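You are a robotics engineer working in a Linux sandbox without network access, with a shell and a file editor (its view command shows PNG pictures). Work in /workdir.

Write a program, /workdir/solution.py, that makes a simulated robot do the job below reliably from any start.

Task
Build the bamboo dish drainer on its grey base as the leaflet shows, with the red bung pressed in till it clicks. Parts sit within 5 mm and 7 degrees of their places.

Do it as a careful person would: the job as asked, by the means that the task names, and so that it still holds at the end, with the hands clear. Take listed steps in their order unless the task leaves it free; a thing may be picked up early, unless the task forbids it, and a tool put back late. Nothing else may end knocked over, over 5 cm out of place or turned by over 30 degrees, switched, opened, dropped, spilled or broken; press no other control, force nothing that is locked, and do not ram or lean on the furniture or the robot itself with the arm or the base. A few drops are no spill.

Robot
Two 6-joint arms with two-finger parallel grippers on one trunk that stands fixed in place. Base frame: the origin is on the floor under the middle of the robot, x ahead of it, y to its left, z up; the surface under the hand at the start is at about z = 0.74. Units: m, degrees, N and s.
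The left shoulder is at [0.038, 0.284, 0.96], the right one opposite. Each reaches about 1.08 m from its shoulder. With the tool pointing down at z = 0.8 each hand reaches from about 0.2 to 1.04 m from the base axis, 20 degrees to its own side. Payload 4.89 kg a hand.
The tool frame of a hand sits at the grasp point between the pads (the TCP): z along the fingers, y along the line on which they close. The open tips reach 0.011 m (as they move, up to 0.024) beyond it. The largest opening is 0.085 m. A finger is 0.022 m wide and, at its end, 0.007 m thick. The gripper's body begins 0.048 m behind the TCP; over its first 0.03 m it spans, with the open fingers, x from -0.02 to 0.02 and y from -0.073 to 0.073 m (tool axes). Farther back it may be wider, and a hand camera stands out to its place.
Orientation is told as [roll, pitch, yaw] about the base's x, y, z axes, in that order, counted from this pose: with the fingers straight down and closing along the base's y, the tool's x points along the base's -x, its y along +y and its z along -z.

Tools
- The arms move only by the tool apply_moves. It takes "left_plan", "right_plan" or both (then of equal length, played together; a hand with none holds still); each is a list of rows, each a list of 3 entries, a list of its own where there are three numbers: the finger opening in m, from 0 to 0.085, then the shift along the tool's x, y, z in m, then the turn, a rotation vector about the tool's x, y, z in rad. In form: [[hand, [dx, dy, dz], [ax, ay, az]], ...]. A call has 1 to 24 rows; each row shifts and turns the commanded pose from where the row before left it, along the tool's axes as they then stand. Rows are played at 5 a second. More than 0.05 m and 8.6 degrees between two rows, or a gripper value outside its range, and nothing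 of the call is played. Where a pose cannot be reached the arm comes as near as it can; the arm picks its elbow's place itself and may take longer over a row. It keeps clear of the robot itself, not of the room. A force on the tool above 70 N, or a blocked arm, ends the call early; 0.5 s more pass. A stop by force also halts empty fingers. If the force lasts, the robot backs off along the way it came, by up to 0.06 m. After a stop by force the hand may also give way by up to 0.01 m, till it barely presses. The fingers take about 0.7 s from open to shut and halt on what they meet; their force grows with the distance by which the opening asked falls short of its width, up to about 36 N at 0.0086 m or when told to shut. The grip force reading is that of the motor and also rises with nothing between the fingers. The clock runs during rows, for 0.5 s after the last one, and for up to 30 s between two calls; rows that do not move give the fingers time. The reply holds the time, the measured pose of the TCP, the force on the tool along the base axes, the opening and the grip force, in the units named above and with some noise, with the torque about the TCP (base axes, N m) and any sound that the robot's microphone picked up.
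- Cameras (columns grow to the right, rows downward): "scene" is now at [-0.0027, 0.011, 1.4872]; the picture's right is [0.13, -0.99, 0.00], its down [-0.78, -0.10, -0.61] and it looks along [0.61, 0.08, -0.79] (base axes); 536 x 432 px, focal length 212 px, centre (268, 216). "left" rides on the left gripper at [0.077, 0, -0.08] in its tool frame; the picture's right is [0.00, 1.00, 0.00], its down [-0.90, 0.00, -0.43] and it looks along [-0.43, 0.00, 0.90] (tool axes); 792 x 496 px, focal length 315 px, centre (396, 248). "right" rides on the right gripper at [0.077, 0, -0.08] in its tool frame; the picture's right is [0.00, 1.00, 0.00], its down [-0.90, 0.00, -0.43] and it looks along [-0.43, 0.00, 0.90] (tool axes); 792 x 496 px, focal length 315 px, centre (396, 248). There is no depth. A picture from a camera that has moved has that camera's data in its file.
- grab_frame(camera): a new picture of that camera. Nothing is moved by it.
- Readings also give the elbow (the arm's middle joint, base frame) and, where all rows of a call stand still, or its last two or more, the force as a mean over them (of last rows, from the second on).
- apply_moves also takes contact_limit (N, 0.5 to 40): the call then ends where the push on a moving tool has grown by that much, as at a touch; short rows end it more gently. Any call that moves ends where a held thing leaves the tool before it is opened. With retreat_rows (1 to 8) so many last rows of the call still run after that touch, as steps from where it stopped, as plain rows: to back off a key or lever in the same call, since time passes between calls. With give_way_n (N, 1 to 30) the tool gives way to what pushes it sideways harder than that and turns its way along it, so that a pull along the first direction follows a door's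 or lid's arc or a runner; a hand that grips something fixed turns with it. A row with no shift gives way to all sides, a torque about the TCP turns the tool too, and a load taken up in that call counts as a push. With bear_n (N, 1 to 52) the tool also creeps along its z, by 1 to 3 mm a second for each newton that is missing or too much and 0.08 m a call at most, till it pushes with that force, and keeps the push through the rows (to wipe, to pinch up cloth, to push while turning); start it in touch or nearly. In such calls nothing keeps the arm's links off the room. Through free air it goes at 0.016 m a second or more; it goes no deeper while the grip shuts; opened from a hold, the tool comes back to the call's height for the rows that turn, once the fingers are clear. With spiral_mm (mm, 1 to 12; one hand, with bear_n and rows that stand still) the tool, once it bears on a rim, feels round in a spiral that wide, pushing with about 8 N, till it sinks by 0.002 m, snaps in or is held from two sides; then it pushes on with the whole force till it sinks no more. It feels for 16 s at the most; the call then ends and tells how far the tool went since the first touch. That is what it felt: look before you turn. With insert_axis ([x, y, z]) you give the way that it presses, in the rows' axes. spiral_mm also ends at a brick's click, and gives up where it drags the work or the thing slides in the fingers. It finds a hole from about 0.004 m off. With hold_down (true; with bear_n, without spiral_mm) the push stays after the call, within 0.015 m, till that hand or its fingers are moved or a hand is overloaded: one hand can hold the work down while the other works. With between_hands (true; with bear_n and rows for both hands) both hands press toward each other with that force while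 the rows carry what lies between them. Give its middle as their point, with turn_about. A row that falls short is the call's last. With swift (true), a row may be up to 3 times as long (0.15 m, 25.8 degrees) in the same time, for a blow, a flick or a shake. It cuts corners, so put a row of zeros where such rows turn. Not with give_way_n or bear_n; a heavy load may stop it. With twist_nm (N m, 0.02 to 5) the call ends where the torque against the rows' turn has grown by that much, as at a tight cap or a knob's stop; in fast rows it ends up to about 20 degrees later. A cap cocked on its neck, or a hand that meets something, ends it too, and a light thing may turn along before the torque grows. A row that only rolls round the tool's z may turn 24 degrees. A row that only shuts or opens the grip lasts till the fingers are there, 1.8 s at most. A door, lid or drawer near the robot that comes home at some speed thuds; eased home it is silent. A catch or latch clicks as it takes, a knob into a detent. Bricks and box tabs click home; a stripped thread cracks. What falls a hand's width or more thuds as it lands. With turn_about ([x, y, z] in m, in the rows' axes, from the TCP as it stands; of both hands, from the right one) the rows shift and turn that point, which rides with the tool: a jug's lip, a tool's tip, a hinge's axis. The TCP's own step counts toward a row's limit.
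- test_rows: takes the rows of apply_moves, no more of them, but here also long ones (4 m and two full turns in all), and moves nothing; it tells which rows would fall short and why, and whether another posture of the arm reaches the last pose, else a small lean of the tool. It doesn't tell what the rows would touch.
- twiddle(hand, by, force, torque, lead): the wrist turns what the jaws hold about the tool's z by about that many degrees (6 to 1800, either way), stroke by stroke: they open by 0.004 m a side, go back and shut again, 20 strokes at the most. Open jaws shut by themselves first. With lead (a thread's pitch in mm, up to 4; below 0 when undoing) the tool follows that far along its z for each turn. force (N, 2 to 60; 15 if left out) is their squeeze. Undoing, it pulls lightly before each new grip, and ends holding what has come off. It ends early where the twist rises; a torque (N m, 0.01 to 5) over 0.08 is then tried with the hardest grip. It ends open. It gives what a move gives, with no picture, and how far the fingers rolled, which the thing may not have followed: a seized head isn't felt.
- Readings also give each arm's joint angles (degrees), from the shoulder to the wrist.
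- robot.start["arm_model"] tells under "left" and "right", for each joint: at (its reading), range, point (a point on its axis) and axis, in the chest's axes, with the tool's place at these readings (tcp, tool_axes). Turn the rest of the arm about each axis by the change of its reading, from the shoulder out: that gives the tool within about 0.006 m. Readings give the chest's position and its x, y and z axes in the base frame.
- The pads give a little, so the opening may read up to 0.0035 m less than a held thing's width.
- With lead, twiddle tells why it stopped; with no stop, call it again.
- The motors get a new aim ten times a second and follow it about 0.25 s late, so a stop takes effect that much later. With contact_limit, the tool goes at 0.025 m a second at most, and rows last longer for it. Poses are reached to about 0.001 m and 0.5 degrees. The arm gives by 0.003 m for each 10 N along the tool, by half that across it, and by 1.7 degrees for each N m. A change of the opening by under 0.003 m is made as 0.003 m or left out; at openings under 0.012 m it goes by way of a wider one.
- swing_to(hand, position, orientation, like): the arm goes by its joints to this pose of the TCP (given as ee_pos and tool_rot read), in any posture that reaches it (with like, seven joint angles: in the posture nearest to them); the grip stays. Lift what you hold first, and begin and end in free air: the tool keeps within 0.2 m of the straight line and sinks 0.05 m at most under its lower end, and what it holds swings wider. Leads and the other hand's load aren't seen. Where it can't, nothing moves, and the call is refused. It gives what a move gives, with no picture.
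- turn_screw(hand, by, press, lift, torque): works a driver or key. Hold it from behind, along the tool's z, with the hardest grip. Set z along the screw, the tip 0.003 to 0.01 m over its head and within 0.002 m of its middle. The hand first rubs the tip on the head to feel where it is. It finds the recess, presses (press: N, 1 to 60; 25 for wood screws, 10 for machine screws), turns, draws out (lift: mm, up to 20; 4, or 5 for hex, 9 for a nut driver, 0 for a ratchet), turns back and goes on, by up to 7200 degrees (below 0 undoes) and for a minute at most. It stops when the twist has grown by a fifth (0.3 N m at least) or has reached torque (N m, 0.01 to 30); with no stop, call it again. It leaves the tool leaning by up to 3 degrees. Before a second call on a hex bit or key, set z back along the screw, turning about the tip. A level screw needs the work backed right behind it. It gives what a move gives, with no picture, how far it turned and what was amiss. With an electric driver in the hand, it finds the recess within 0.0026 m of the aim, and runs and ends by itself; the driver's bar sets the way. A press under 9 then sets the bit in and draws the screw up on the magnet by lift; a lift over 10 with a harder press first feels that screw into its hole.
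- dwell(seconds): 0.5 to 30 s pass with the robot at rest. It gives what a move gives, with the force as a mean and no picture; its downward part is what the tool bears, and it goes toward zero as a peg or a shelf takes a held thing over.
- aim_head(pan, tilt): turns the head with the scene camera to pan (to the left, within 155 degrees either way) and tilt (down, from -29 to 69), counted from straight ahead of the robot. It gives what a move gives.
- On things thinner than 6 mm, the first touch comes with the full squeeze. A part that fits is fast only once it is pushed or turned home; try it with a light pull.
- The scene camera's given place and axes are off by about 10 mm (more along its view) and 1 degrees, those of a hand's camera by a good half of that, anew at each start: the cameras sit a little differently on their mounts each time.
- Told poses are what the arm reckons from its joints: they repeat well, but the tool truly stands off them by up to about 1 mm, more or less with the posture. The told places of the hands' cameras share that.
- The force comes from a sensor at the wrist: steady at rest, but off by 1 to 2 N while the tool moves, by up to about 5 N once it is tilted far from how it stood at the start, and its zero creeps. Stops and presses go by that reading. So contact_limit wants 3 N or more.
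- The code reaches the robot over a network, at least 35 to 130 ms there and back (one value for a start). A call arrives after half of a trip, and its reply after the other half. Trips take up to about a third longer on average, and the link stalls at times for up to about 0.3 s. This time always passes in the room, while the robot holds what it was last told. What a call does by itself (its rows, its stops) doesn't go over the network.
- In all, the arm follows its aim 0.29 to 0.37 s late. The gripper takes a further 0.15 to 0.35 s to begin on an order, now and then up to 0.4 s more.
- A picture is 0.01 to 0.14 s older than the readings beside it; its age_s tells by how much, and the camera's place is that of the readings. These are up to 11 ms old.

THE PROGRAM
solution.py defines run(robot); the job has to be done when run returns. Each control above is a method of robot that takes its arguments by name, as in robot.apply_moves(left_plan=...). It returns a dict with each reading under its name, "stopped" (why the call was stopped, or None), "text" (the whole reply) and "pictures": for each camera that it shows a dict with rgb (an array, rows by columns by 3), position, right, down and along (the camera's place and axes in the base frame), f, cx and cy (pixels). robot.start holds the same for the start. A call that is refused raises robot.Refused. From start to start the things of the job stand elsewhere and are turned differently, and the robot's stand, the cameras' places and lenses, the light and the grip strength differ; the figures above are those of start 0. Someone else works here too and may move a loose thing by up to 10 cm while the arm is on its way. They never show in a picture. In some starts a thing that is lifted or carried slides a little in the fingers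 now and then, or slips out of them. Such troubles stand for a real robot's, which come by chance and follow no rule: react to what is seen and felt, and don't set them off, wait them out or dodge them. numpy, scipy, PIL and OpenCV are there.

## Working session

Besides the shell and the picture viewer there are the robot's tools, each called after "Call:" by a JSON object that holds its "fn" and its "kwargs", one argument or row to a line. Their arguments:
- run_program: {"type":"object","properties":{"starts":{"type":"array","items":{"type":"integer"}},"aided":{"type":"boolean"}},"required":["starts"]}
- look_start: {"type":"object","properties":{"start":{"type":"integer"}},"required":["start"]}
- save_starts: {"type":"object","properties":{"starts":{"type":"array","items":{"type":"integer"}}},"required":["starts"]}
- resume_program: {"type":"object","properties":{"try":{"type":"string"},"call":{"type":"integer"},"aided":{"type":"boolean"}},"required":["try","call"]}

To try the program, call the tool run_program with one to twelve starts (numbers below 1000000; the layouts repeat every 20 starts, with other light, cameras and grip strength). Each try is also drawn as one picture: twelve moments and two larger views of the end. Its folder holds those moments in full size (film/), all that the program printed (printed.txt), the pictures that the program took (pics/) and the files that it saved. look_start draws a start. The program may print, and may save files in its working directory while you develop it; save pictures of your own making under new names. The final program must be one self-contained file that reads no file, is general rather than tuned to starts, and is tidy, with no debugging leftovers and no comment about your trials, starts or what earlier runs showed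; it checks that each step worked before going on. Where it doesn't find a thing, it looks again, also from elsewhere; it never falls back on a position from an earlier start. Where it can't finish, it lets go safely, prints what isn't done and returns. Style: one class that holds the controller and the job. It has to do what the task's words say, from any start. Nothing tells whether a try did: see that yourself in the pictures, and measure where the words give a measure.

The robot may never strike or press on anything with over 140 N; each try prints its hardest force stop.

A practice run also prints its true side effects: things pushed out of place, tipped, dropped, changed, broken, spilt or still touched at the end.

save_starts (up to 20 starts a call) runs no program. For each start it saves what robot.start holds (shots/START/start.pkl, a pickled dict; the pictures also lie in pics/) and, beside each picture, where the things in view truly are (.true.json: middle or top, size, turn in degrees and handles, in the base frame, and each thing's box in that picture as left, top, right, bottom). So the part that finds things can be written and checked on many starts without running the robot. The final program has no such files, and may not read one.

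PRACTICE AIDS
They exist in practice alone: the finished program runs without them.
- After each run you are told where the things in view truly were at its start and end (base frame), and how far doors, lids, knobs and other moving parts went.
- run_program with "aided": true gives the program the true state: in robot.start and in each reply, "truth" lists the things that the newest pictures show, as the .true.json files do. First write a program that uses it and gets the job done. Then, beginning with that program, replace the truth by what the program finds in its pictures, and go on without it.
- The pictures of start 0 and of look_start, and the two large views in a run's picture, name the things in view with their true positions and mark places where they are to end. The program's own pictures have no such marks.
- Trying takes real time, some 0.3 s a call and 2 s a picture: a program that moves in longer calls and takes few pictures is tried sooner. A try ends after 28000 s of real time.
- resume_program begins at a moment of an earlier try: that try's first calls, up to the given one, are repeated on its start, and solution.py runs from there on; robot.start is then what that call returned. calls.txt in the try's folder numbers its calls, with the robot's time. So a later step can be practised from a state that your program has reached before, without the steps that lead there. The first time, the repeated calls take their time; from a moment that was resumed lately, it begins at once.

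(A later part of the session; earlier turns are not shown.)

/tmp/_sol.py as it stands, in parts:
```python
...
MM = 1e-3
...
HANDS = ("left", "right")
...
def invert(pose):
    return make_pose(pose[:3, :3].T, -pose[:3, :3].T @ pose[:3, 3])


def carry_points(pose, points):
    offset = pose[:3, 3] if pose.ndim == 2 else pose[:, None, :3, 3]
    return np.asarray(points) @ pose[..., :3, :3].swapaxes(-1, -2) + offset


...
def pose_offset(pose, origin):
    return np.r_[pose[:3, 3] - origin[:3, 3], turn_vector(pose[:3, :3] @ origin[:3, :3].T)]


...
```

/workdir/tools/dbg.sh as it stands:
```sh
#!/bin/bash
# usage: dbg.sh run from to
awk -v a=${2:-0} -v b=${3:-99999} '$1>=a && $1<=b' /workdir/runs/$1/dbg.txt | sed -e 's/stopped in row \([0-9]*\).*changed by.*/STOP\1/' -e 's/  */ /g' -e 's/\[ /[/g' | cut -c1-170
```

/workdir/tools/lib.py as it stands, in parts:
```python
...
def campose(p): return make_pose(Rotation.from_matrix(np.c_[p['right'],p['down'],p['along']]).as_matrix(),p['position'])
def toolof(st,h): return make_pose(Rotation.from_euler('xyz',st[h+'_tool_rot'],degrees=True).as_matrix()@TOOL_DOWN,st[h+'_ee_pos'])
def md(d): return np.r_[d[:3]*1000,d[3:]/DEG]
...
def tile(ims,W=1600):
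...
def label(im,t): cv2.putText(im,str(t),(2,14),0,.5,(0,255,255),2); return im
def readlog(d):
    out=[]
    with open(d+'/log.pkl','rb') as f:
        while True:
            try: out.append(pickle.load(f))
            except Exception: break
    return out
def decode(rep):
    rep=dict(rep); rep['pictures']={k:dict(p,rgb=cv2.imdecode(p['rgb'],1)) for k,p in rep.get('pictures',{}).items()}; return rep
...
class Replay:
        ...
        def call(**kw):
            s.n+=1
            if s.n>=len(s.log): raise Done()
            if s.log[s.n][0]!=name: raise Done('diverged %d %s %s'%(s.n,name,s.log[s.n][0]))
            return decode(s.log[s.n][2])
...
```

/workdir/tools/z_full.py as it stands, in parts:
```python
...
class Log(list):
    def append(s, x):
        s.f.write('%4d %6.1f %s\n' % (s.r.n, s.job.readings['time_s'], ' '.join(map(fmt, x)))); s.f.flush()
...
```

```bash
cd /workdir; cat > tools/pp.py <<'EOF'
# usage: pp.py run call... : shows the pictures taken at these calls (with optional crop)
import sys,pickle,cv2,numpy as np
exec(open('/workdir/tools/lib.py').read())
L=readlog('/workdir/runs/'+sys.argv[1]); ims=[]
for a in sys.argv[2:]:
    n=int(a)
    while L[n][0]!='grab_frame': n-=1
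    p=list(decode(L[n][2])['pictures'].values())[0]
    ims.append(label(np.ascontiguousarray(np.asarray(p['rgb'])[::-1,::-1,::-1]),n))
cv2.imwrite('/workdir/v/pp.png',tile(ims,1584))
EOF
python3 tools/pp.py 009_start2 574 580 582 587; cat > tools/calls.py <<'EOF'
import sys
exec(open('/workdir/tools/lib.py').read())
L=readlog('/workdir/runs/'+sys.argv[1])
for n in range(int(sys.argv[2]),min(int(sys.argv[3])+1,len(L))):
    name,kw,rep=L[n]
    if name=='grab_frame': print(n,'pic',kw['camera'],list(rep['pictures'].values())[0].get('age_s')); continue
    h='left' if 'left_plan' in kw else 'right'
    rows=kw.get(h+'_plan',[])
    print(n,rep['time_s'],h[0],len(rows),'o%.0f'%(rows[0][0]*1000) if rows else name,{k:v for k,v in kw.items() if 'plan' not in k} or '',np.array(rep[h+'_ee_pos'])*1000,rep[h+'_tool_rot'],rep[h+'_force'],'g%.1f'%(rep[h+'_finger_gap']*1000),rep[h+'_grip_force'],(rep['stopped'] or '')[:18],{k:v for k,v in rep.items() if 'sound' in k or 'hear' in k} or '')
EOF
python3 tools/calls.py 009_start2 572 590
```

```text
572 821.1 l 15 o34  [ 358.8  328.5 1101.2] [0.4, 0.1, 0.3] [1.0, -0.2, 0.1] g34.0 0.1  
573 824.3 r 12 o26  [ 536.1 -305.9  886.5] [0.4, -15.2, 3.8] [-0.2, -0.3, 0.6] g26.4 0.0  
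574 pic right 0.02
575 825.7 r 3 o26  [ 535.9 -306.7  887.6] [-0.2, -15.2, 4.0] [-1.1, -0.4, 0.3] g26.8 0.1  
576 827.9 r 1 o26 {'contact_limit': 6} [ 535.1 -306.9  848.8] [-0.2, -15.2, 4.0] [-1.5, 0.1, 0.2] g26.4 0.1  
577 829.4 r 1 o0  [ 535.1 -306.8  848.9] [-0.2, -15.2, 4.0] [-1.3, 0.0, 0.4] g12.0 32.8  
578 830.9 r 1 o0 {'contact_limit': 15} [ 534.7 -306.8  869.4] [-0.2, -15.2, 4.0] [-0.8, 0.2, -0.3] g12.0 33.1  
579 836.4 r 23 o0  [620.6 220.8 900.4] [-0.3, -14.8, 30.2] [-1.1, 0.0, 0.4] g12.0 32.8  
580 pic right 0.045
581 838.2 r 4 o0  [620.4 222.9 884.1] [-0.1, -14.3, 29.6] [-0.8, 0.5, 1.1] g12.0 32.6  
582 pic right 0.034
583 840.6 r 7 o0  [620.7 223.5 934. ] [0.1, -13.9, 29.6] [-0.9, 0.1, -0.7] g12.0 32.7  
584 844.7 r 13 o85  [ 587.9  170.4 1006. ] [-0.1, -4.4, -34.3] [-1.4, 0.0, -0.1] g85.2 0.1  
585 pic right 0.043
586 848.1 r 13 o85  [ 584.6  118.1 1005. ] [-0.2, -4.9, 35.5] [-1.6, 0.5, 0.6] g84.8 0.0  
587 pic right 0.028
588 851.6 r 13 o85  [ 632.5   98.7 1005.4] [0.0, -5.0, 105.4] [-1.5, -0.2, -0.1] g85.2 0.2  
589 pic right 0.046
590 864.7 r 17 o85  [ 360.  -400.1 1099.6] [-0.1, -0.3, 0.1] [-0.8, 0.7, 0.6] g84.8 0.0  
```

View /workdir/v/pp.png

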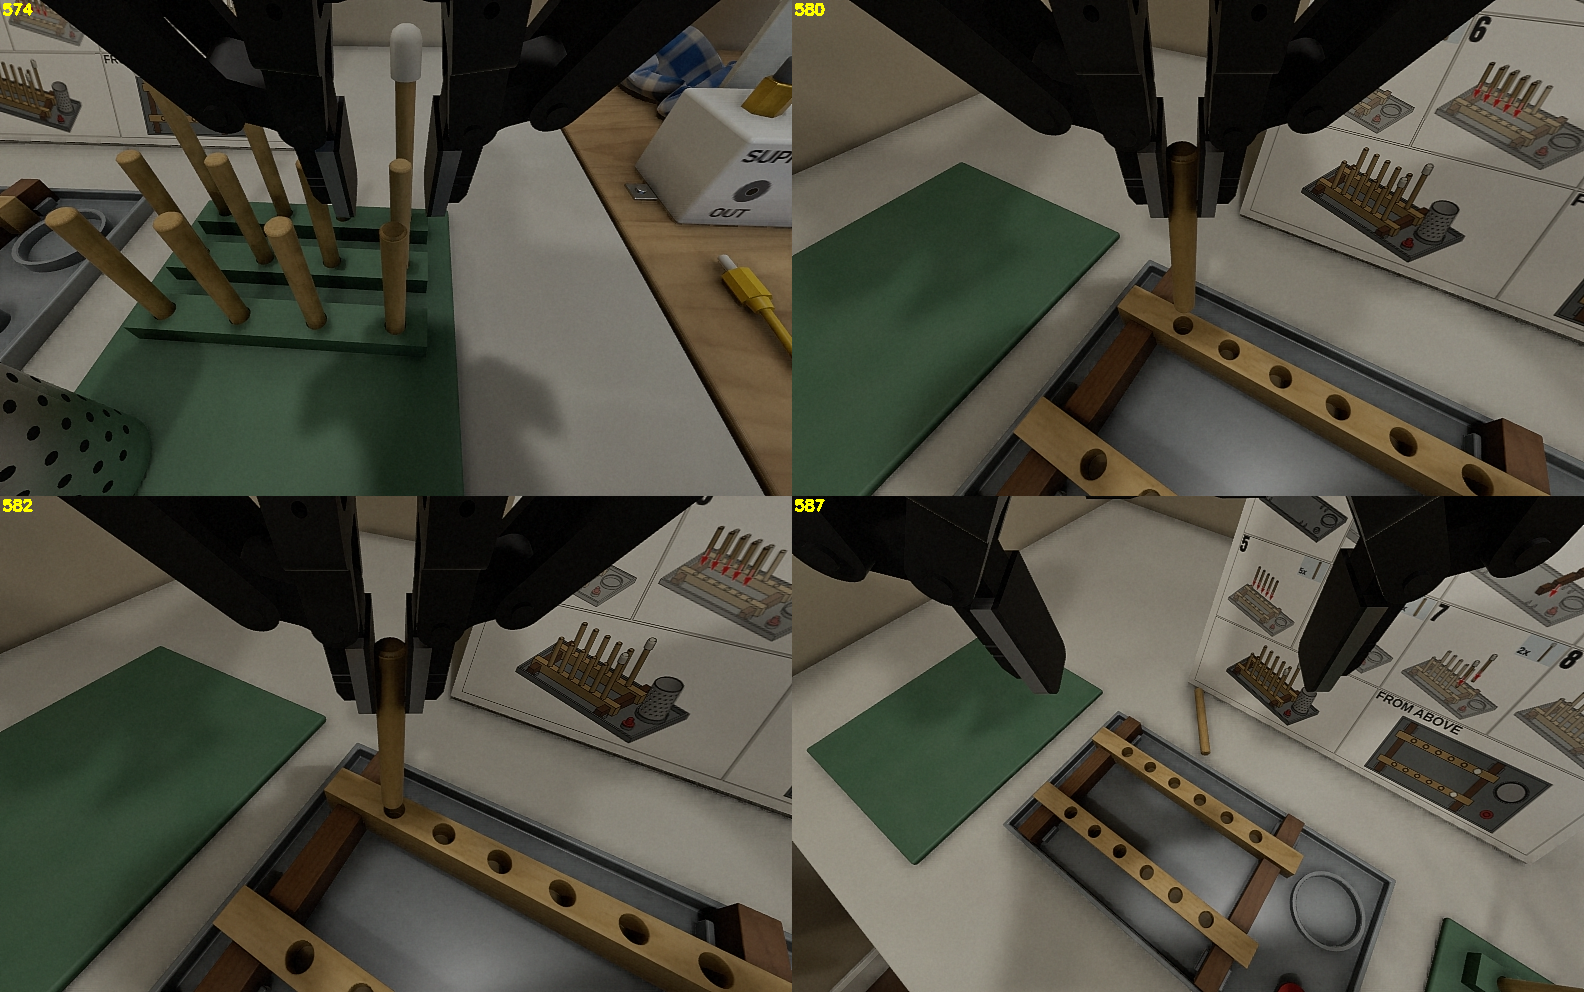

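```bash
cd /workdir; cat > /tmp/q.py <<'EOF'
exec(open('/workdir/tools/lib.py').read())
L=readlog('/workdir/runs/009_start2')
st=L[0][2]; M={h:invert(toolof(st,h))@campose(st['pictures'][h]) for h in HANDS}
print({k:v for k,v in L[574][2]['pictures']['right'].items() if k!='rgb'}); print([k for k in L[574][2]]); print(L[574][2].get('text'))
print([k for k in L[575][2]]); print(L[575][2]['text'])
last=st; D=[]
for n,(name,kw,rep) in enumerate(L):
    if name=='grab_frame':
        h=kw['camera']; p=rep['pictures'][h]
        d=md(pose_offset(campose(p)@invert(M[h]),toolof(last,h))); D.append(d)
        if n>560 and n<590: print(n,h,d)
    else: last=rep
print(np.std(D,0),np.abs(D).max(0))
for n,(name,kw,rep) in enumerate(L):
    t=rep.get('text','')
    if 'click' in t or 'sound' in t or 'thud' in t: print(n,[l for l in t.split('\n') if 'click' in l or 'sound' in l or 'thud' in l], [k for k in rep if k not in L[575][2]])
EOF
python3 /tmp/q.py
```

```text
{'position': array([ 0.44, -0.31,  0.94]), 'right': array([-0.07,  1.  ,  0.01]), 'down': array([0.76, 0.05, 0.65]), 'along': array([ 0.65,  0.05, -0.76]), 'f': 315.4, 'cx': 396.0, 'cy': 248.0, 'age_s': 0.02}
['stopped', 'text', 'taken', 'pictures']
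taken
['stopped', 'text', 'time_s', 'left_ee_pos', 'left_tool_rot', 'left_force', 'left_mean force', 'left_wrist_torque', 'left_finger_gap', 'left_grip_force', 'left_joint angles', 'left_elbow', 'right_ee_pos', 'right_tool_rot', 'right_force', 'right_mean force', 'right_wrist_torque', 'right_finger_gap', 'right_grip_force', 'right_joint angles', 'right_elbow', "right joints allow a turn about the tool's z of", 'chest position', 'chest axes', 'head pan, tilt', 'pictures']
time_s: 825.7
left_ee_pos: [0.359, 0.3285, 1.1012]
left_tool_rot: [0.4, 0.1, 0.2]
left_force: [0.7, 0.1, 1.2]
left_mean force: [0.8, 0.03, 1.23]
left_wrist_torque: [-0.01, 0.11, -0.02]
left_finger_gap: 0.034
left_grip_force: 0.1
left_joint angles: [-8.0, -29.4, 0.0, 117.5, 88.1, 90.4, -7.8]
left_elbow: [-0.145, 0.384, 1.33]
right_ee_pos: [0.5359, -0.3067, 0.8876]
right_tool_rot: [-0.2, -15.2, 4.0]
right_force: [-1.1, -0.4, 0.3]
right_mean force: [-1.12, -0.48, 0.18]
right_wrist_torque: [0.05, -0.14, -0.01]
right_finger_gap: 0.0268
right_grip_force: 0.1
right_joint angles: [-3.4, 5.8, 0.0, 131.5, 152.4, 88.2, -7.2]
right_elbow: [0.1029, -0.4161, 1.3829]
right joints allow a turn about the tool's z of: [180.0, -160.0]
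chest position: [-0.0, 0.0001, 0.9599]
chest axes: [[1.0, 0.0, 0.0], [0.0, 1.0, 0.0], [0.0, 0.0, 1.0]]
head pan, tilt: [9.6, 53.5]
562 left [-0.21 -0.32 -0.18  0.06  0.07 -0.07]
571 left [ 0.05 -0.51  0.13  0.17  0.07 -0.02]
574 right [-0.18 -0.04 -0.13  0.02 -0.02  0.01]
580 right [ 0.13 -0.03 -0.23  0.06 -0.03 -0.06]
582 right [ 0.23 -0.14  0.17  0.06 -0.06 -0.02]
585 right [ 0.3   0.27 -0.24  0.03  0.04  0.02]
587 right [-0.02 -0.2  -0.13  0.11 -0.1  -0.04]
589 right [-0.11  0.01 -0.04  0.14 -0.09 -0.  ]
[0.19 0.22 0.19 0.05 0.06 0.03] [0.48 0.63 0.64 0.21 0.13 0.1 ]
```

```bash
cd /workdir; cat > /tmp/q.py <<'EOF'
exec(open('/workdir/tools/lib.py').read())
np.set_printoptions(precision=6)
L=readlog('/workdir/runs/009_start2')
st=L[0][2]; M={h:invert(toolof(st,h))@campose(st['pictures'][h]) for h in HANDS}
print({k:v for k,v in L[574][2]['pictures']['right'].items() if k!='rgb'})
print({k:v for k,v in L[580][2]['pictures']['right'].items() if k!='rgb'})
np.set_printoptions(precision=2)
# mount as seen by each picture
last=st; D={h:[] for h in HANDS}
for n,(name,kw,rep) in enumerate(L):
    if name=='grab_frame':
        h=kw['camera']; p=rep['pictures'][h]
        D[h].append(md(pose_offset(invert(toolof(last,h))@campose(p),M[h])))
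    else: last=rep
for h in HANDS: print(h,np.mean(D[h],0),np.std(D[h],0))
# idle hand noise
X=np.array([r['left_ee_pos']+r['left_tool_rot'] for n,k,r in L[40:300] if 'left_ee_pos' in r]); print(X.std(0)*[1e3,1e3,1e3,1,1,1], X.mean(0))
keys=set()
for r in ['009_start2','009_start4','009_start19']:
  for n,(name,kw,rep) in enumerate(readlog('/workdir/runs/'+r)):
    new=set(rep)-keys
    if new and n>30: print(r,n,{k:rep[k] for k in new})
    keys|=set(rep)
EOF
python3 /tmp/q.py; tools/dbg.sh 009_start2 440 505 | grep -v " line " | tail -40; tools/dbg.sh 009_start4 560 770 | grep -v " line " | head -90
```

```text
{'position': array([ 0.4411, -0.313 ,  0.9433]), 'right': array([-0.0702,  0.9975,  0.0074]), 'down': array([0.7567, 0.0484, 0.6519]), 'along': array([ 0.6499,  0.0514, -0.7582]), 'f': 315.4, 'cx': 396.0, 'cy': 248.0, 'age_s': 0.02}
{'position': array([0.5387, 0.1734, 0.9577]), 'right': array([-0.5025,  0.8646, -0.004 ]), 'down': array([0.6579, 0.3854, 0.6472]), 'along': array([ 0.561 ,  0.3226, -0.7624]), 'f': 315.4, 'cx': 396.0, 'cy': 248.0, 'age_s': 0.045}
left [-0.17 -0.02 -0.13  0.02  0.03  0.03] [0.28 0.18 0.13 0.05 0.06 0.03]
right [ 0.06  0.11  0.17  0.02 -0.06  0.03] [0.21 0.19 0.16 0.07 0.06 0.03]
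[0.03 0.03 0.05 0.   0.   0.  ] [ 0.36  0.33  1.1   0.    0.1  -0.2 ]
009_start2 44 {'stopped in row 4 (right hand)': "the force on the tool changed by as much as was asked; the commanded pose now lies on the row's line, as far along as the tool got"}
009_start2 45 {'stopped in row 3 (right hand)': "the force on the tool changed by as much as was asked; the commanded pose now lies on the row's line, as far along as the tool got"}
009_start2 51 {'stopped in row 5 (right hand)': "the force on the tool changed by as much as was asked; the commanded pose now lies on the row's line, as far along as the tool got"}
009_start2 55 {'stopped in row 6 (right hand)': "the force on the tool changed by as much as was asked; the commanded pose now lies on the row's line, as far along as the tool got"}
009_start2 62 {'stopped in row 10 (right hand)': "the force on the tool changed by as much as was asked; the commanded pose now lies on the row's line, as far along as the tool got"}
009_start2 63 {'stopped in row 7 (right hand)': "the force on the tool changed by as much as was asked; the commanded pose now lies on the row's line, as far along as the tool got"}
009_start2 69 {'stopped in row 9 (right hand)': "the force on the tool changed by as much as was asked; the commanded pose now lies on the row's line, as far along as the tool got"}
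009_start2 76 {'stopped in row 8 (right hand)': "the force on the tool changed by as much as was asked; the commanded pose now lies on the row's line, as far along as the tool got"}
009_start2 115 {'stopped in row 1 (right hand)': "the force on the tool changed by as much as was asked; the commanded pose now lies on the row's line, as far along as the tool got"}
009_start2 161 {'stopped in row 2 (right hand)': "the force on the tool changed by as much as was asked; the commanded pose now lies on the row's line, as far along as the tool got"}
009_start2 466 {'stopped in row 11 (right hand)': "the force on the tool changed by as much as was asked; the commanded pose now lies on the row's line, as far along as the tool got"}
009_start2 468 {'stopped in row 15 (right hand)': "the force on the tool changed by as much as was asked; the commanded pose now lies on the row's line, as far along as the tool got", 'heard': 'snap'}
009_start2 488 {'stopped in row 12 (left hand)': "the force on the tool changed by as much as was asked; the commanded pose now lies on the row's line, as far along as the tool got"}
009_start2 489 {'stopped in row 5 (left hand)': "the force on the tool changed by as much as was asked; the commanded pose now lies on the row's line, as far along as the tool got"}
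009_start2 503 {'stopped in row 4 (left hand)': "the force on the tool changed by as much as was asked; the commanded pose now lies on the row's line, as far along as the tool got"}
009_start2 509 {'stopped in row 13 (left hand)': "the force on the tool changed by as much as was asked; the commanded pose now lies on the row's line, as far along as the tool got"}
009_start2 567 {'stopped in row 9 (left hand)': "the force on the tool changed by as much as was asked; the commanded pose now lies on the row's line, as far along as the tool got"}
009_start4 557 {'stopped in row 11 (left hand)': "the force on the tool changed by as much as was asked; the commanded pose now lies on the row's line, as far along as the tool got"}
009_start4 571 {'stopped in row 14 (left hand)': "the force on the tool changed by as much as was asked; the commanded pose now lies on the row's line, as far along as the tool got"}
009_start4 572 {'stopped in row 6 (left hand)': "the force on the tool changed by as much as was asked; the commanded pose now lies on the row's line, as far along as the tool got"}
009_start4 630 {'stopped in row 13 (right hand)': "the force on the tool changed by as much as was asked; the commanded pose now lies on the row's line, as far along as the tool got"}
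009_start4 665 {'stopped in row 14 (right hand)': "the force on the tool changed by as much as was asked; the commanded pose now lies on the row's line, as far along as the tool got"}
 445 624.3 grip bung 0.51 69 [0.49 0.06 -0.07 0.02 0.54 -0. ]
 445 624.3 review base 0.60 447 [0.31 0.38 0. 0. -0. -0. ]
 447 626.1 grip bung 0.54 73 [0.17 -0.01 -0.2 -0. 0.54 0. ]
 447 626.1 review base 0.59 401 [0.29 0.19 -0. 0. 0. -0.08]
 452 632.4 press [0.67 0.17 8.38] [-0.6, 0.2, -0.2] STOP4
 453 633.6 press [-0.33 -0.23 8.38] [-2.5, -1.6, 1.5] STOP3
 459 641.2 press [0.17 0.47 7.98] [0.7, 1.2, 1.4] STOP8
 460 642.5 press [0.77 0.37 7.28] [-0.9, -2.4, 5.8] STOP3
 466 650.8 press [0.47 -0.33 5.48] [0.3, 0.0, 1.9] STOP11
 467 652.5 press [0.47 -0.33 5.28] [0.2, 0.2, 2.8] STOP6
 468 656.5 press [0.27 -0.13 -1.52] [-0.3, 0.6, 2.1] STOP15
 472 660.4 review base 0.64 484 [0. 0.27 -0. 0. 0. 0. ]
 472 660.4 review bung 0.66 118 [-0.29 -0.14 0.27 0.25 -0.31 0. ]
 472 660.4 plan foot 1 left c1.0 w18 open [32, 32] at [529.44 365.15 759.53] | lean 0 roll -10 | lean 0 roll 4
 475 671.1 review foot 1.00 250 [0.84 0.02 -0.06 0. 0.13 0.13]
 481 679.2 grip foot 0.96 190 [-0.05 0. 0.12 0.02 -0.08 -0.01]
 481 679.2 review base 0.72 219 [0.06 0.06 0. -0. -0. -0.28]
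 483 680.8 grip foot 0.97 190 [-0.02 0.02 0.02 0. -0.01 0.01]
 483 680.8 review base 0.54 205 [0.39 -0.08 0. -0. -0. -0.13]
 488 688.6 press [0.12 -0.2 4.37] [1.3, 0.4, 0.6] STOP12
 489 690.1 press [0.22 -0.2 4.37] [1.3, 0.8, 1.0] STOP5
 495 698.8 press [0.62 -0. 4.47] [1.3, -0.2, 1.5] STOP12
 496 700.4 press [0.82 -0. 4.77] [1.1, 0.1, 1.4] STOP5
 502 709.0 press [0.42 -0.6 4.67] [1.1, -0.8, 1.4] STOP12
 503 710.5 press [0.42 -0.6 4.67] [0.7, -0.7, 1.1] STOP4
 564 817.6 press [-0.46 -0.49 3.85] [0.0, 0.0, 0.4] STOP13
 565 819.0 press [-0.46 -0.49 3.85] [0.2, -0.2, 0.5] STOP4
 571 828.4 press [-1.56 -0.09 3.15] [0.6, -0.6, 1.3] STOP14
 572 830.2 press [-1.36 0.11 2.65] [0.9, 0.5, -0.4] STOP6
 578 839.1 press [0.04 0.91 4.15] [1.0, 0.0, 0.7] STOP12
 579 840.6 press [0.24 0.71 4.35] [0.6, -0.3, 1.2] STOP5
 585 849.5 press [0.84 -0.69 4.45] [0.4, 0.4, 1.9] STOP12
 586 851.1 press [0.84 -0.69 4.05] [0.4, 0.6, 1.1] STOP5
 592 860.1 press [-1.56 -0.89 3.45] [0.6, 1.1, 0.7] STOP12
 593 861.7 press [-1.46 -0.89 3.35] [0.8, 1.1, 0.6] STOP5
 598 870.2 press [-1.06 0.41 -0.35] [0.8, -1.1, 3.5] None
 601 873.5 review base 0.50 209 [-0.22 0.12 0. -0. -0. 0.34]
 601 873.5 review foot 0.96 250 [-0.42 0.75 0.49 -0.03 0.06 -0.13]
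 601 873.5 plan STAGE foot left c3.9 w63 open [77, 77] at [601.73 338.02 759.91] | lean 0 roll 85 | lean 0 roll 35
 603 880.1 review rail 0.97 358 [0.4 0.14 -0.43 -0.06 -0.23 -0.11]
 603 880.1 review foot 0.96 264 [0.28 0.1 -0.45 0.18 0.05 -0.02]
 609 892.0 grip foot 0.86 263 [-0.13 -0.03 0.05 0.08 -1.44 -0.03]
 611 896.1 press [-0.23 -0.05 -0.21] [0.8, 0.2, 1.3] None
 614 899.2 review foot 0.92 347 [-0.78 -0.15 -0.5 0.02 -0.54 -0.03]
 614 899.2 plan foot 2 right c2.2 w18 open [32, 32] at [403.5 13.09 751.41] | lean 1 roll 52 | lean 9 roll -23
 617 906.9 review foot 0.94 250 [-0.42 -0.15 0.23 -0.08 0.56 0.02]
 623 917.7 grip foot 0.93 181 [-0.3 0.02 0.07 -0.06 -0.22 -0.11]
 623 917.7 review base 0.71 319 [-0.07 -1.12 0. -0. -0. -0.06]
 625 919.4 grip foot 0.93 181 [-0.01 0.01 -0.04 -0.05 -0.05 -0.03]
 625 919.4 review base 0.61 295 [0.91 -1.85 0. -0. -0. -0.3 ]
 630 927.5 press [0. -0.34 3.8 ] [0.0, -0.8, 0.5] STOP13
 631 929.1 press [0. -0.34 3.8 ] [0.1, -0.4, 0.6] STOP5
 637 937.0 press [0.6 -0.04 10.1 ] [-2.8, -0.4, -0.2] STOP7
 638 938.6 press [0.6 -0.14 10. ] [-3.1, -0.7, 0.0] STOP5
 644 946.4 press [0. -0.84 10. ] [-1.0, -0.3, -1.1] STOP7
 645 948.0 press [-0.1 -0.74 9.6 ] [-1.0, 0.0, -0.7] STOP5
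 651 956.9 press [-0.3 -0.34 3.7 ] [0.0, -0.1, -0.6] STOP13
 652 958.8 press [-0.3 -0.34 3.5 ] [0.7, -0.1, 0.3] STOP6
 658 967.2 press [-0.1 -0.04 7.6 ] [0.6, -1.1, 0.0] STOP10
 659 968.8 press [-0.2 0.06 7.3 ] [0.7, -0.8, -0.2] STOP5
 665 977.9 press [0.5 -0.74 3.2 ] [-3.4, -0.5, 0.6] STOP14
 666 979.3 press [0.5 -0.74 3.2 ] [-3.1, 0.0, 0.6] STOP4
 672 988.5 press [-0.6 -0.14 3.5 ] [-0.1, 0.6, 1.0] STOP13
 673 990.2 press [-0.5 -0.14 3.4 ] [0.2, -0.1, 0.9] STOP5
 679 998.7 press [-0.9 0.06 7. ] [0.5, -1.3, 0.7] STOP10
 680 1000.2 press [-0.8 0.06 6.7 ] [0.5, -0.9, 0.0] STOP5
 686 1008.2 press [0.9 1.26 10.7 ] [-3.8, -1.2, 0.3] STOP7
 687 1009.7 press [0.9 1.26 10.7 ] [-4.1, -1.6, 0.3] STOP5
 690 1012.4 grip foot 0.93 181 [0.14 0.02 -0.9 -0.04 1.38 0.07]
 690 1012.4 review base 0.49 311 [2.6 -1.72 0. 0. -0. -0.84]
 692 1014.4 grip foot 0.91 181 [0.16 0. -0.28 -0.06 0.16 -0.04]
 692 1014.4 review base 0.05 392 [-0.17 0.26 -0. 0. -0. 0.16]
 696 1022.7 grip foot 0.93 181 [-0.17 0.03 0.22 -0.01 -0.15 -0.02]
 698 1026.9 press [-0.2 0.75 -0.24] [0.1, -0.8, 0.2] STOP10
 701 1030.0 review foot 0.96 250 [-0.14 0.65 -0.3 -0.08 0.05 0.14]
 701 1030.0 plan STAGE foot right c1.2 w18 open [32, 32] at [443.65 3.84 751.6 ] | lean 0 roll 56 | lean 0 roll 40
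 703 1035.0 review foot 0.96 250 [0.11 -0.06 0.01 0.03 -0. -0. ]
 710 1044.2 grip foot 0.93 181 [-0.11 0.04 0.24 -0.05 -0.02 -0.1 ]
 712 1048.3 press [0.33 -0.3 -0.66] [0.7, -0.4, 0.6] None
 715 1051.3 review foot 0.97 250 [0.26 -0.3 -0.36 -0.04 0.04 -0.16]
 715 1051.3 plan STAGE foot right c0.8 w18 open [32, 32] at [424.3 2.87 751.67] | lean 0 roll 39 | lean 0 roll 56
 717 1055.4 review foot 0.97 250 [0.01 0.09 0.01 -0.01 0. -0.01]
 723 1063.5 grip foot 0.94 181 [-0.09 0.04 0.36 -0.04 -0.09 -0.12]
 725 1067.8 press [-0.23 0.17 -0.87] [0.4, -0.7, 0.2] STOP10
 728 1070.9 review foot 0.96 250 [-0.05 0.04 -0.28 -0.1 0.05 -0.15]
 728 1070.9 plan STAGE foot right c1.5 w18 open [32, 32] at [443.74 3.23 751.71] | lean 0 roll 57 | lean 0 roll 71
 730 1075.1 review foot 0.96 274 [0.03 0.19 -0.28 0.09 -0.03 0.02]
 737 1084.4 grip foot 0.96 176 [-0.24 0.06 -0.06 -0.03 -0.63 -0.21]
 739 1088.7 press [0.28 -0.21 0.01] [0.5, -0.7, -1.1] STOP10
 742 1091.8 review foot 0.97 274 [0.42 -0.46 -0.6 0.01 0.03 0.04]
 742 1091.8 plan STAGE foot right c2.3 w18 open [32, 32] at [424.45 2.71 751.46] | lean 0 roll 70 | lean 0 roll 40
 744 1096.6 review foot 0.96 250 [-0.12 -0.02 0.24 -0.07 -0.03 0.02]
 750 1105.3 grip foot 0.92 183 [0.02 0.04 0.1 -0.03 -0.13 -0.13]
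 752 1109.6 press [0.62 0.42 -0.34] [0.2, -0.7, -0.3] STOP10
 755 1112.7 review foot 0.97 250 [0.47 0.42 -0.17 -0.08 0.06 -0.11]
 755 1112.7 plan STAGE foot right c1.5 w18 open [32, 32] at [424.51 3.59 751.77] | lean 0 roll 38 | lean 0 roll 54
 757 1117.0 review foot 0.97 254 [0.06 0.29 -0.17 -0.07 -0.01 -0.02]
 763 1125.1 grip foot 0.89 185 [-0.04 -0.02 0.47 -0.02 -0.28 -0.15]
 765 1129.2 press [-0.43 0.08 -0.35] [0.2, -1.1, -0.1] STOP10
 768 1132.2 review foot 0.96 254 [-0.59 -0.2 -0.32 -0.09 -0.01 -0.01]
```

```bash
cd /workdir; sed -i "s/rep\[h+'_force'\],'g/rep[h+'_force'],rep[h+'_wrist_torque'],'g/" tools/calls.py; python3 tools/calls.py 009_start2 481 513; python3 tools/calls.py 009_start2 464 470;  python3 tools/pp.py 009_start2 483 513 523 531
```

```text
481 pic left 0.042
482 680.8 l 4 o0  [581.5 247.9 796.9] [0.0, 0.2, -0.7] [0.9, -0.4, -0.1] [0.05, 0.12, -0.01] g18.0 33.2  
483 pic left 0.031
484 682.4 l 3 o0  [582.4 248.  792.8] [0.0, 0.2, -0.7] [1.2, -0.5, -0.6] [0.04, 0.16, 0.0] g18.0 32.9  
485 683.4 l 2 o0  [582.4 248.  791.8] [0.0, 0.2, -0.7] [1.6, -0.9, 0.3] [0.1, 0.22, 0.0] g18.0 32.6  
486 684.5 l 2 o0  [582.4 248.  791.9] [0.0, 0.2, -0.7] [1.7, -0.8, 0.5] [0.09, 0.25, 0.0] g18.0 32.8  
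487 685.6 l 2 o0  [582.3 248.1 792.5] [0.0, 0.2, -0.7] [0.7, -1.1, 0.0] [0.14, 0.1, -0.02] g18.0 33.1  
488 688.6 l 14 o0 {'contact_limit': 7} [582.5 248.1 784.4] [0.1, -0.3, -0.7] [1.3, 0.4, 0.6] [-0.05, 0.14, 0.0] g18.0 32.2 stopped in row 12  
489 690.1 l 7 o0 {'contact_limit': 7} [582.6 248.1 784.4] [0.0, -0.2, -0.6] [1.3, 0.8, 1.0] [-0.06, 0.19, 0.0] g18.0 32.6 stopped in row 5 ( 
490 691.2 l 2 o0  [582.3 248.2 791.5] [0.0, -0.2, -0.6] [1.0, -0.7, 0.5] [0.09, 0.15, -0.03] g18.0 32.7  
491 692.5 l 3 o0  [583.  249.1 792. ] [0.4, 0.4, -0.6] [0.7, -1.1, -0.2] [0.16, 0.11, -0.03] g18.0 32.6  
492 693.6 l 2 o0  [583.3 248.1 791.6] [0.4, 0.4, -0.6] [0.8, -0.4, -0.2] [0.06, 0.12, -0.02] g18.0 33.0  
493 694.7 l 2 o0  [583.3 248.1 791.6] [0.4, 0.4, -0.6] [0.8, -0.3, 0.2] [0.04, 0.13, -0.02] g18.0 32.7  
494 695.8 l 2 o0  [583.3 248.2 792.6] [0.4, 0.4, -0.6] [0.7, -0.7, 0.1] [0.1, 0.09, -0.02] g18.0 32.4  
495 698.8 l 15 o0 {'contact_limit': 7} [583.  248.3 784.5] [0.3, -0.1, -0.5] [1.3, -0.2, 1.5] [0.02, 0.15, 0.0] g18.0 32.5 stopped in row 12  
496 700.4 l 7 o0 {'contact_limit': 7} [583.2 248.3 784.8] [0.2, 0.1, -0.5] [1.1, 0.1, 1.4] [-0.01, 0.0, 0.01] g18.0 33.0 stopped in row 5 ( 
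497 701.5 l 2 o0  [583.4 248.  791.8] [0.2, 0.4, -0.5] [-0.1, -0.1, -0.5] [0.03, -0.01, -0.04] g18.0 32.5  
498 702.8 l 3 o0  [582.2 248.  791.4] [0.2, 0.4, -0.5] [1.3, 0.2, -0.7] [-0.03, 0.19, -0.04] g18.0 32.9  
499 703.9 l 2 o0  [582.4 247.  791.4] [0.2, 0.4, -0.5] [0.6, 0.1, -0.2] [-0.02, 0.08, -0.04] g18.0 32.7  
500 705.0 l 2 o0  [582.2 247.1 792.3] [0.2, 0.4, -0.5] [0.6, 0.1, -0.1] [-0.03, 0.08, -0.03] g18.0 32.9  
501 706.1 l 2 o0  [582.  247.9 792.1] [0.2, 0.4, -0.5] [0.9, 0.2, -0.1] [-0.03, 0.12, -0.02] g18.0 33.1  
502 709.0 l 15 o0 {'contact_limit': 7} [582.8 247.7 784.7] [0.2, 0.2, -0.5] [1.1, -0.8, 1.4] [0.11, 0.07, -0.01] g18.0 32.8 stopped in row 12  
503 710.5 l 7 o0 {'contact_limit': 7} [582.8 247.7 784.7] [0.2, 0.2, -0.5] [0.7, -0.7, 1.1] [0.09, -0.02, -0.02] g18.0 32.3 stopped in row 4 ( 
504 711.6 l 2 o0  [582.5 247.8 791.4] [0.2, 0.4, -0.5] [1.2, -0.6, -0.2] [0.1, 0.18, -0.03] g18.0 32.8  
505 712.9 l 3 o0  [580.9 248.6 792. ] [0.2, 0.4, -0.5] [1.2, -0.6, -0.5] [0.09, 0.16, -0.01] g18.0 33.0  
506 714.0 l 2 o0  [581.3 247.7 792. ] [0.2, 0.4, -0.5] [0.6, -0.4, -0.5] [0.06, 0.08, 0.0] g18.0 33.0  
507 715.1 l 2 o0  [582.1 248.6 791.7] [0.2, 0.4, -0.5] [0.7, 0.0, -0.4] [-0.03, 0.09, 0.0] g18.0 33.2  
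508 716.2 l 2 o0  [581.1 248.5 791.6] [0.2, 0.4, -0.5] [0.3, 0.0, 0.4] [0.01, 0.05, 0.0] g18.0 32.6  
509 719.5 l 15 o0 {'contact_limit': 7} [581.  248.3 783. ] [0.2, 0.8, -0.5] [0.7, 0.0, 0.5] [0.07, 0.09, 0.02] g18.0 33.2 stopped in row 13  
510 721.2 l 5 o0 {'contact_limit': 7} [581.5 248.7 780.3] [-0.2, 1.0, -0.6] [0.8, -0.2, 4.2] [0.09, 0.35, 0.07] g18.0 32.9  
511 722.9 l 1 o32  [581.5 248.7 780.3] [-0.2, 1.0, -0.5] [0.1, -0.1, 0.6] [0.01, 0.02, 0.0] g32.0 0.2  
512 724.6 l 5 o32  [580.7 248.4 810.2] [-0.1, 0.5, -0.5] [0.8, -0.1, 0.3] [0.03, 0.15, -0.03] g32.0 0.0  
513 pic left 0.039
464 646.8 r 2 o0  [530.3 -26.1 793.5] [-0.2, -0.9, -0.1] [0.2, 0.1, 0.5] [-0.01, 0.02, 0.0] g13.6 32.9  
465 647.9 r 2 o0  [530.1 -25.  794.5] [-0.2, -0.9, -0.1] [-0.3, 0.0, 0.3] [0.01, -0.06, 0.0] g13.6 32.8  
466 650.8 r 13 o0 {'contact_limit': 7} [530.9 -25.  788.7] [-0.2, -0.9, -0.1] [0.3, 0.0, 1.9] [0.01, 0.03, -0.01] g13.6 32.7 stopped in row 11  
467 652.5 r 8 o0 {'contact_limit': 7} [530.9 -25.  788.5] [-0.2, -0.9, -0.1] [0.2, 0.2, 2.8] [-0.05, 0.05, -0.02] g13.6 32.6 stopped in row 6 ( 
468 656.5 r 15 o0 {'contact_limit': 28} [530.7 -24.8 781.7] [-0.2, -0.9, -0.1] [-0.3, 0.6, 2.1] [-0.06, -0.04, -0.01] g13.6 32.9 stopped in row 15  {'heard': 'snap'}
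469 657.4 r 1 o0  [530.7 -24.8 781.8] [-0.2, -0.9, -0.1] [0.3, 0.7, -2.1] [-0.06, -0.07, 0.01] g13.6 33.1  
470 658.7 r 1 o27  [531.  -24.8 783.3] [-0.2, -0.9, -0.1] [-0.7, -0.1, -0.1] [0.02, -0.1, 0.0] g26.4 0.1  
```

View /workdir/v/pp.png

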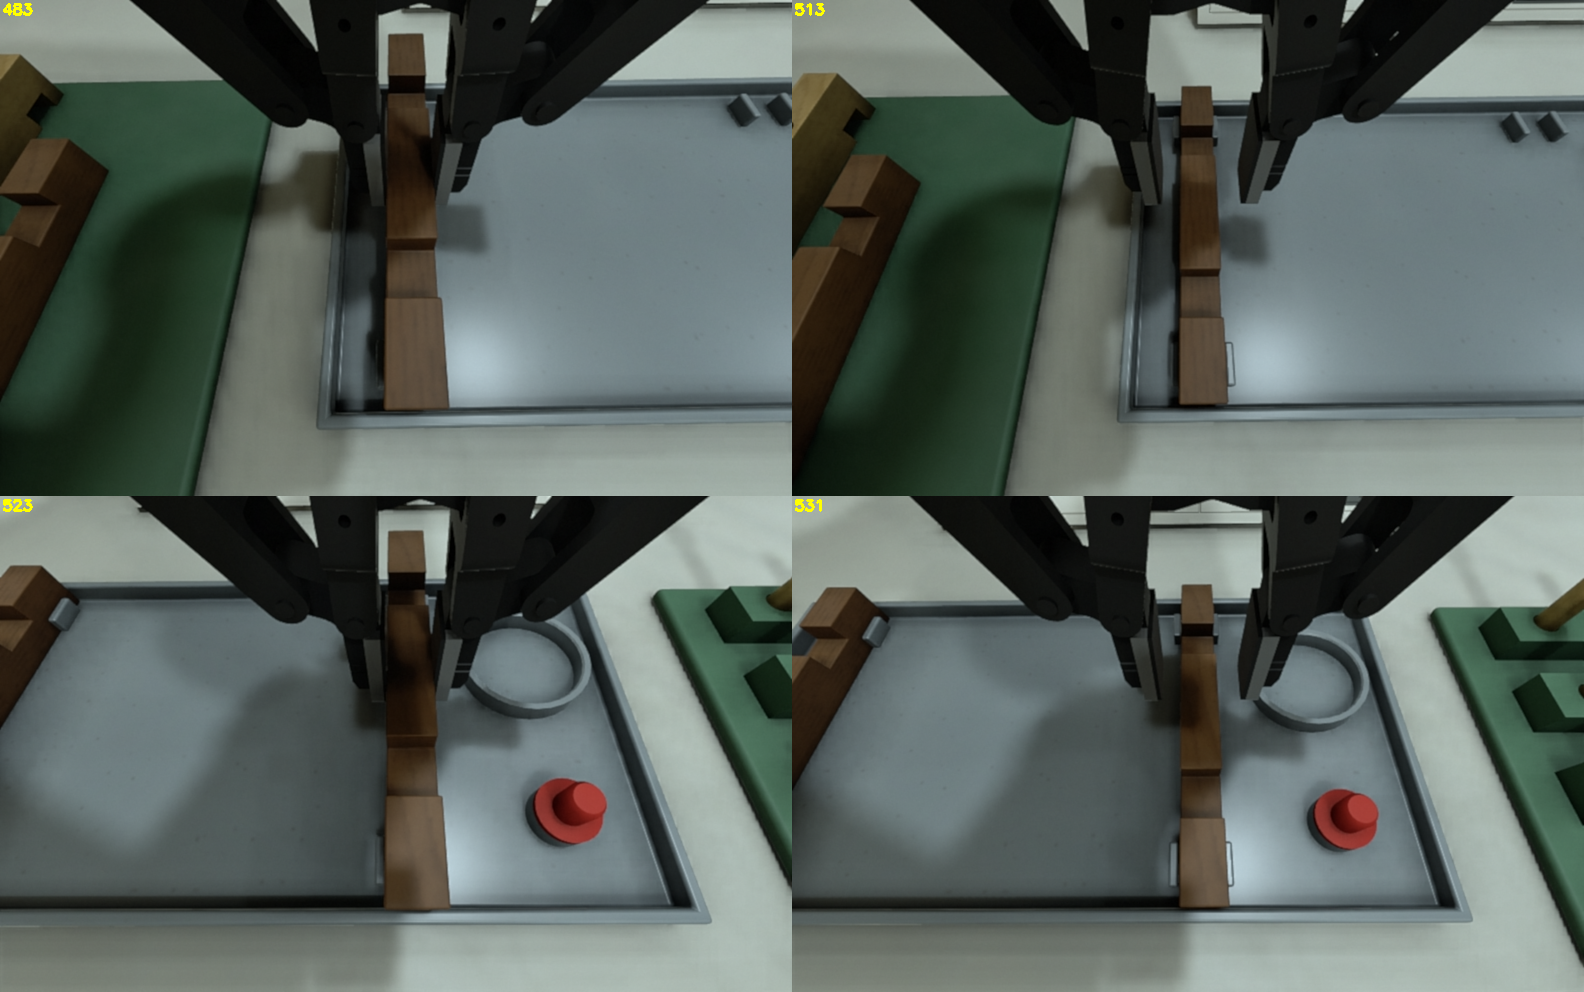

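```bash
cd /workdir; cat > tools/zoom.py <<'EOF'
# zoom.py run x,y,z(mm base) size(mm) calls...
exec(open('/workdir/tools/lib.py').read())
L=readlog('/workdir/runs/'+sys.argv[1]); P=np.array(eval(sys.argv[2]))*MM; S=float(sys.argv[3])*MM; ims=[]
cand=[n for n in range(len(L)) if L[n][0]=='grab_frame'] if len(sys.argv)<5 else list(map(int,sys.argv[4:]))
out=[]
for n in cand:
    p=list(L[n][2]['pictures'].values())[0]; c=campose(p); l=carry_points(invert(c),P)
    if l[2]<.02: continue
    uv=l[:2]/l[2]*p['f']+[p['cx'],p['cy']]
    if not (20<uv[0]<770 and 20<uv[1]<480): continue
    out.append((l[2],n,uv,p))
if len(sys.argv)<5: print([(n,round(z*1000)) for z,n,_,_ in sorted(out,key=lambda o:o[0])][:60]); sys.exit()
for z,n,uv,p in out:
    rgb=cv2.imdecode(p['rgb'],1); k=520/(S/z*p['f'])
    M=np.array([[-k,0,260+k*uv[0]],[0,-k,260+k*uv[1]]])
    im=cv2.warpAffine(rgb,M,(520,520),flags=cv2.INTER_CUBIC)[...,::-1]
    lo,hi=np.percentile(im,[1,99]); im=np.clip((im.astype(float)-lo)/(hi-lo),0,1)**.75*255
    ims.append(label(np.ascontiguousarray(im.astype('u1')),'%d %.0f'%(n,z*1000)))
cv2.imwrite('/workdir/v/pp.png',tile(ims,1560))
EOF
python3 tools/zoom.py 009_start2 500,37,750 50;  python3 tools/zoom.py 009_start4 500,-61,750 50; python3 tools/zoom.py 009_start19 500,40,750 50
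```

```text
[(635, 92), (432, 108), (437, 112), (523, 113), (531, 124), (231, 125), (521, 128), (439, 130), (623, 131), (447, 136), (166, 140), (633, 142), (102, 142), (601, 143), (39, 144), (472, 149), (445, 153), (164, 156), (100, 159), (224, 160), (621, 160), (37, 161), (644, 161), (656, 161), (229, 164), (240, 175), (303, 175), (368, 176), (614, 184), (366, 191), (238, 191), (301, 192), (541, 200), (562, 202), (549, 211), (571, 213), (539, 215), (560, 217), (14, 223), (5, 227), (12, 249), (3, 259), (7, 260), (597, 300), (650, 308), (662, 308), (10, 310), (610, 310), (640, 311), (589, 313), (608, 313), (638, 316), (585, 328), (664, 346), (652, 348), (642, 355), (612, 357), (666, 387), (654, 387), (25, 426)]
[(692, 101), (696, 109), (625, 111), (763, 113), (744, 119), (50, 120), (768, 120), (723, 121), (737, 122), (617, 123), (701, 124), (690, 125), (703, 126), (728, 126), (757, 127), (623, 127), (742, 128), (710, 130), (750, 131), (730, 134), (755, 135), (715, 136), (717, 136), (264, 140), (197, 141), (133, 143), (114, 145), (58, 148), (125, 150), (43, 150), (262, 157), (195, 158), (131, 159), (39, 160), (112, 164), (48, 166), (469, 172), (56, 173), (339, 173), (402, 173), (37, 179), (527, 186), (467, 188), (337, 188), (400, 189), (609, 193), (614, 196), (5, 222), (14, 223), (7, 247), (12, 256), (3, 268), (10, 315), (535, 321), (18, 368), (25, 383), (533, 519), (27, 550), (16, 619)]
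[(1041, 105), (1046, 109), (847, 110), (640, 112), (441, 114), (852, 114), (645, 116), (434, 121), (439, 125), (925, 126), (370, 126), (308, 126), (989, 126), (244, 127), (863, 129), (781, 134), (718, 134), (655, 136), (987, 142), (923, 142), (368, 142), (306, 142), (242, 144), (861, 145), (779, 150), (38, 151), (170, 151), (716, 151), (103, 152), (236, 152), (653, 152), (514, 159), (581, 159), (449, 159), (168, 167), (101, 167), (36, 168), (854, 172), (512, 174), (579, 175), (447, 176), (1048, 200), (1067, 202), (1072, 209), (14, 224), (5, 228), (12, 249), (7, 254), (3, 265), (10, 310), (25, 435), (16, 587), (27, 589)]
```

```bash
cd /workdir; python3 tools/zoom.py 009_start2 505,37,750 55 432 437 231 439 447 531
```

```text
(no output)
```

View /workdir/v/pp.png

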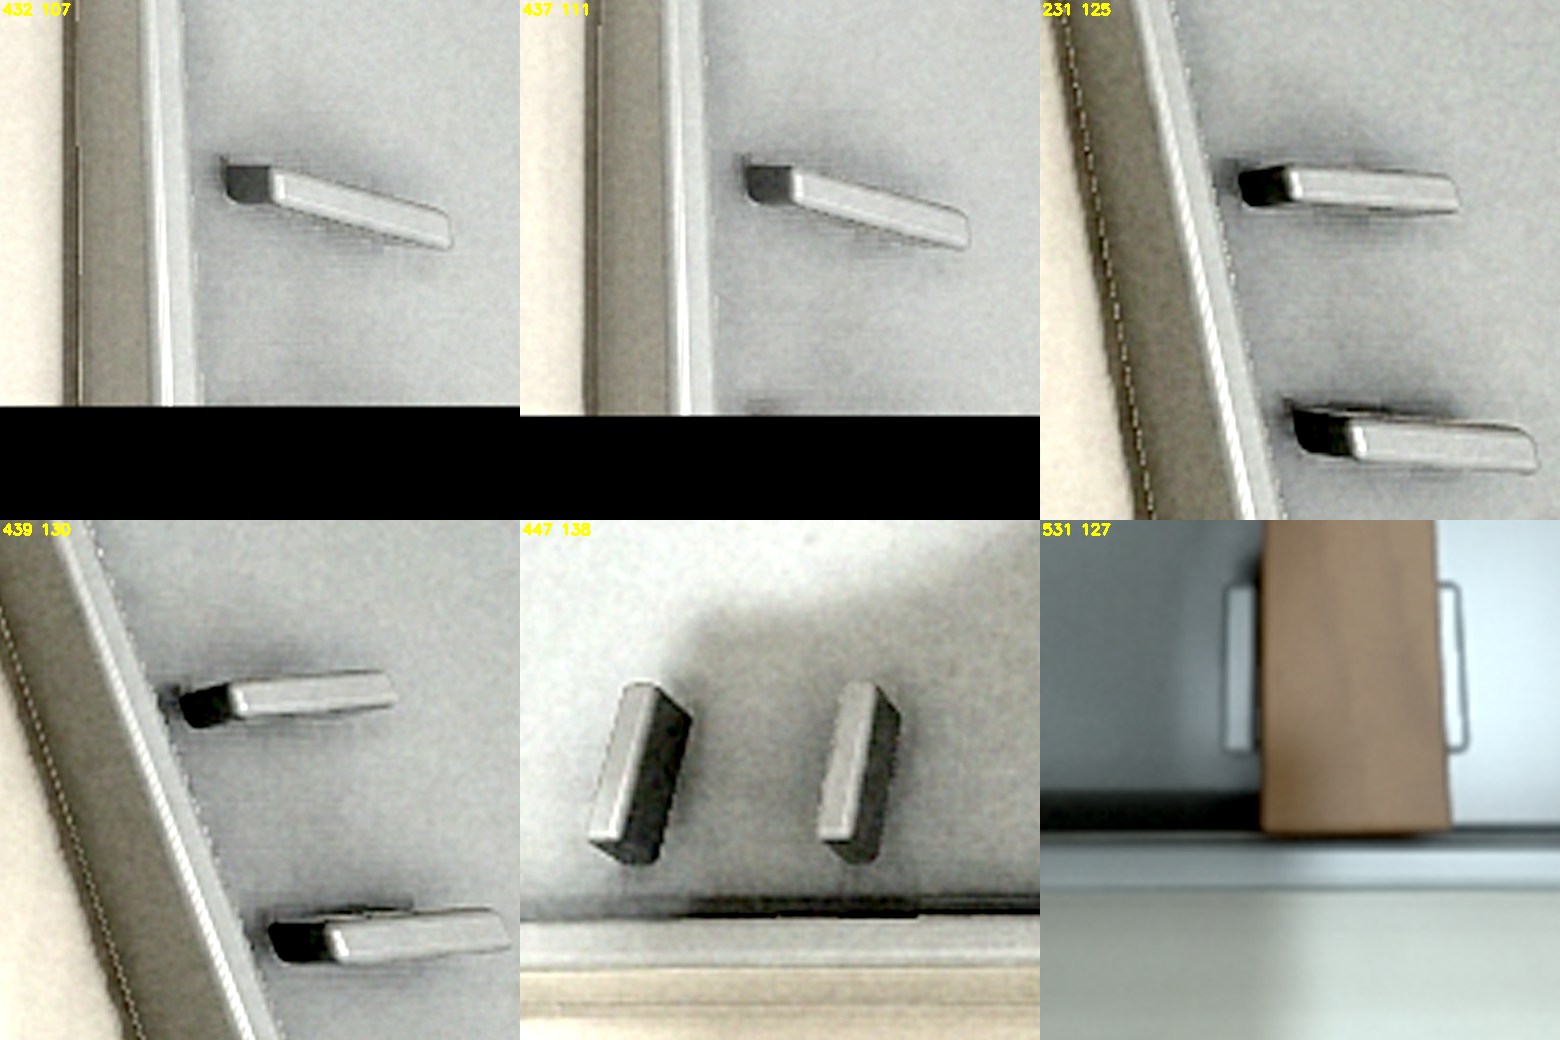

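```bash
cd /workdir; python3 tools/zoom.py 009_start2 660,37,750 50; python3 tools/zoom.py 009_start4 660,-61,750 50;  python3 tools/zoom.py 009_start19 660,40,750 50; python3 tools/zoom.py 009_start2 655,37,750 60 432 231 439 447 3 7
```

```text
[(582, 171), (240, 175), (303, 176), (368, 177), (656, 180), (644, 182), (523, 182), (580, 182), (483, 183), (366, 190), (238, 190), (301, 192), (592, 194), (531, 194), (513, 195), (521, 197), (481, 199), (541, 199), (623, 201), (562, 201), (614, 204), (447, 206), (635, 207), (549, 211), (39, 211), (601, 211), (102, 211), (571, 213), (633, 213), (166, 213), (224, 213), (539, 215), (560, 217), (229, 218), (472, 220), (445, 221), (100, 226), (37, 227), (621, 228), (164, 229), (7, 240), (14, 273), (589, 291), (5, 294), (574, 307), (10, 313), (3, 325), (12, 326), (587, 332), (642, 341), (612, 343), (650, 367), (662, 367), (608, 375), (666, 378), (638, 379), (654, 380), (610, 380), (640, 381), (597, 383)]
[(324, 142), (118, 147), (329, 148), (123, 165), (692, 174), (625, 180), (331, 184), (548, 184), (339, 191), (402, 191), (469, 191), (690, 192), (112, 195), (601, 197), (623, 197), (546, 200), (125, 200), (527, 205), (43, 206), (337, 206), (467, 207), (400, 207), (133, 211), (197, 212), (264, 212), (39, 217), (56, 221), (48, 221), (131, 226), (195, 227), (262, 228), (7, 237), (37, 252), (14, 282), (5, 293), (10, 306), (3, 329), (12, 329), (535, 403), (18, 447), (25, 463), (533, 552), (27, 590), (16, 662)]
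[(640, 131), (645, 134), (647, 151), (229, 163), (234, 167), (863, 197), (308, 201), (370, 201), (244, 202), (236, 202), (989, 203), (925, 204), (655, 205), (449, 209), (514, 210), (242, 210), (581, 211), (861, 211), (38, 212), (781, 212), (718, 213), (103, 215), (170, 216), (306, 217), (368, 217), (923, 218), (987, 218), (653, 221), (716, 222), (447, 224), (512, 225), (854, 225), (579, 227), (36, 228), (779, 228), (101, 229), (168, 231), (7, 232), (14, 274), (5, 295), (10, 312), (12, 326), (3, 332), (18, 399), (25, 516), (27, 613), (16, 644)]
```

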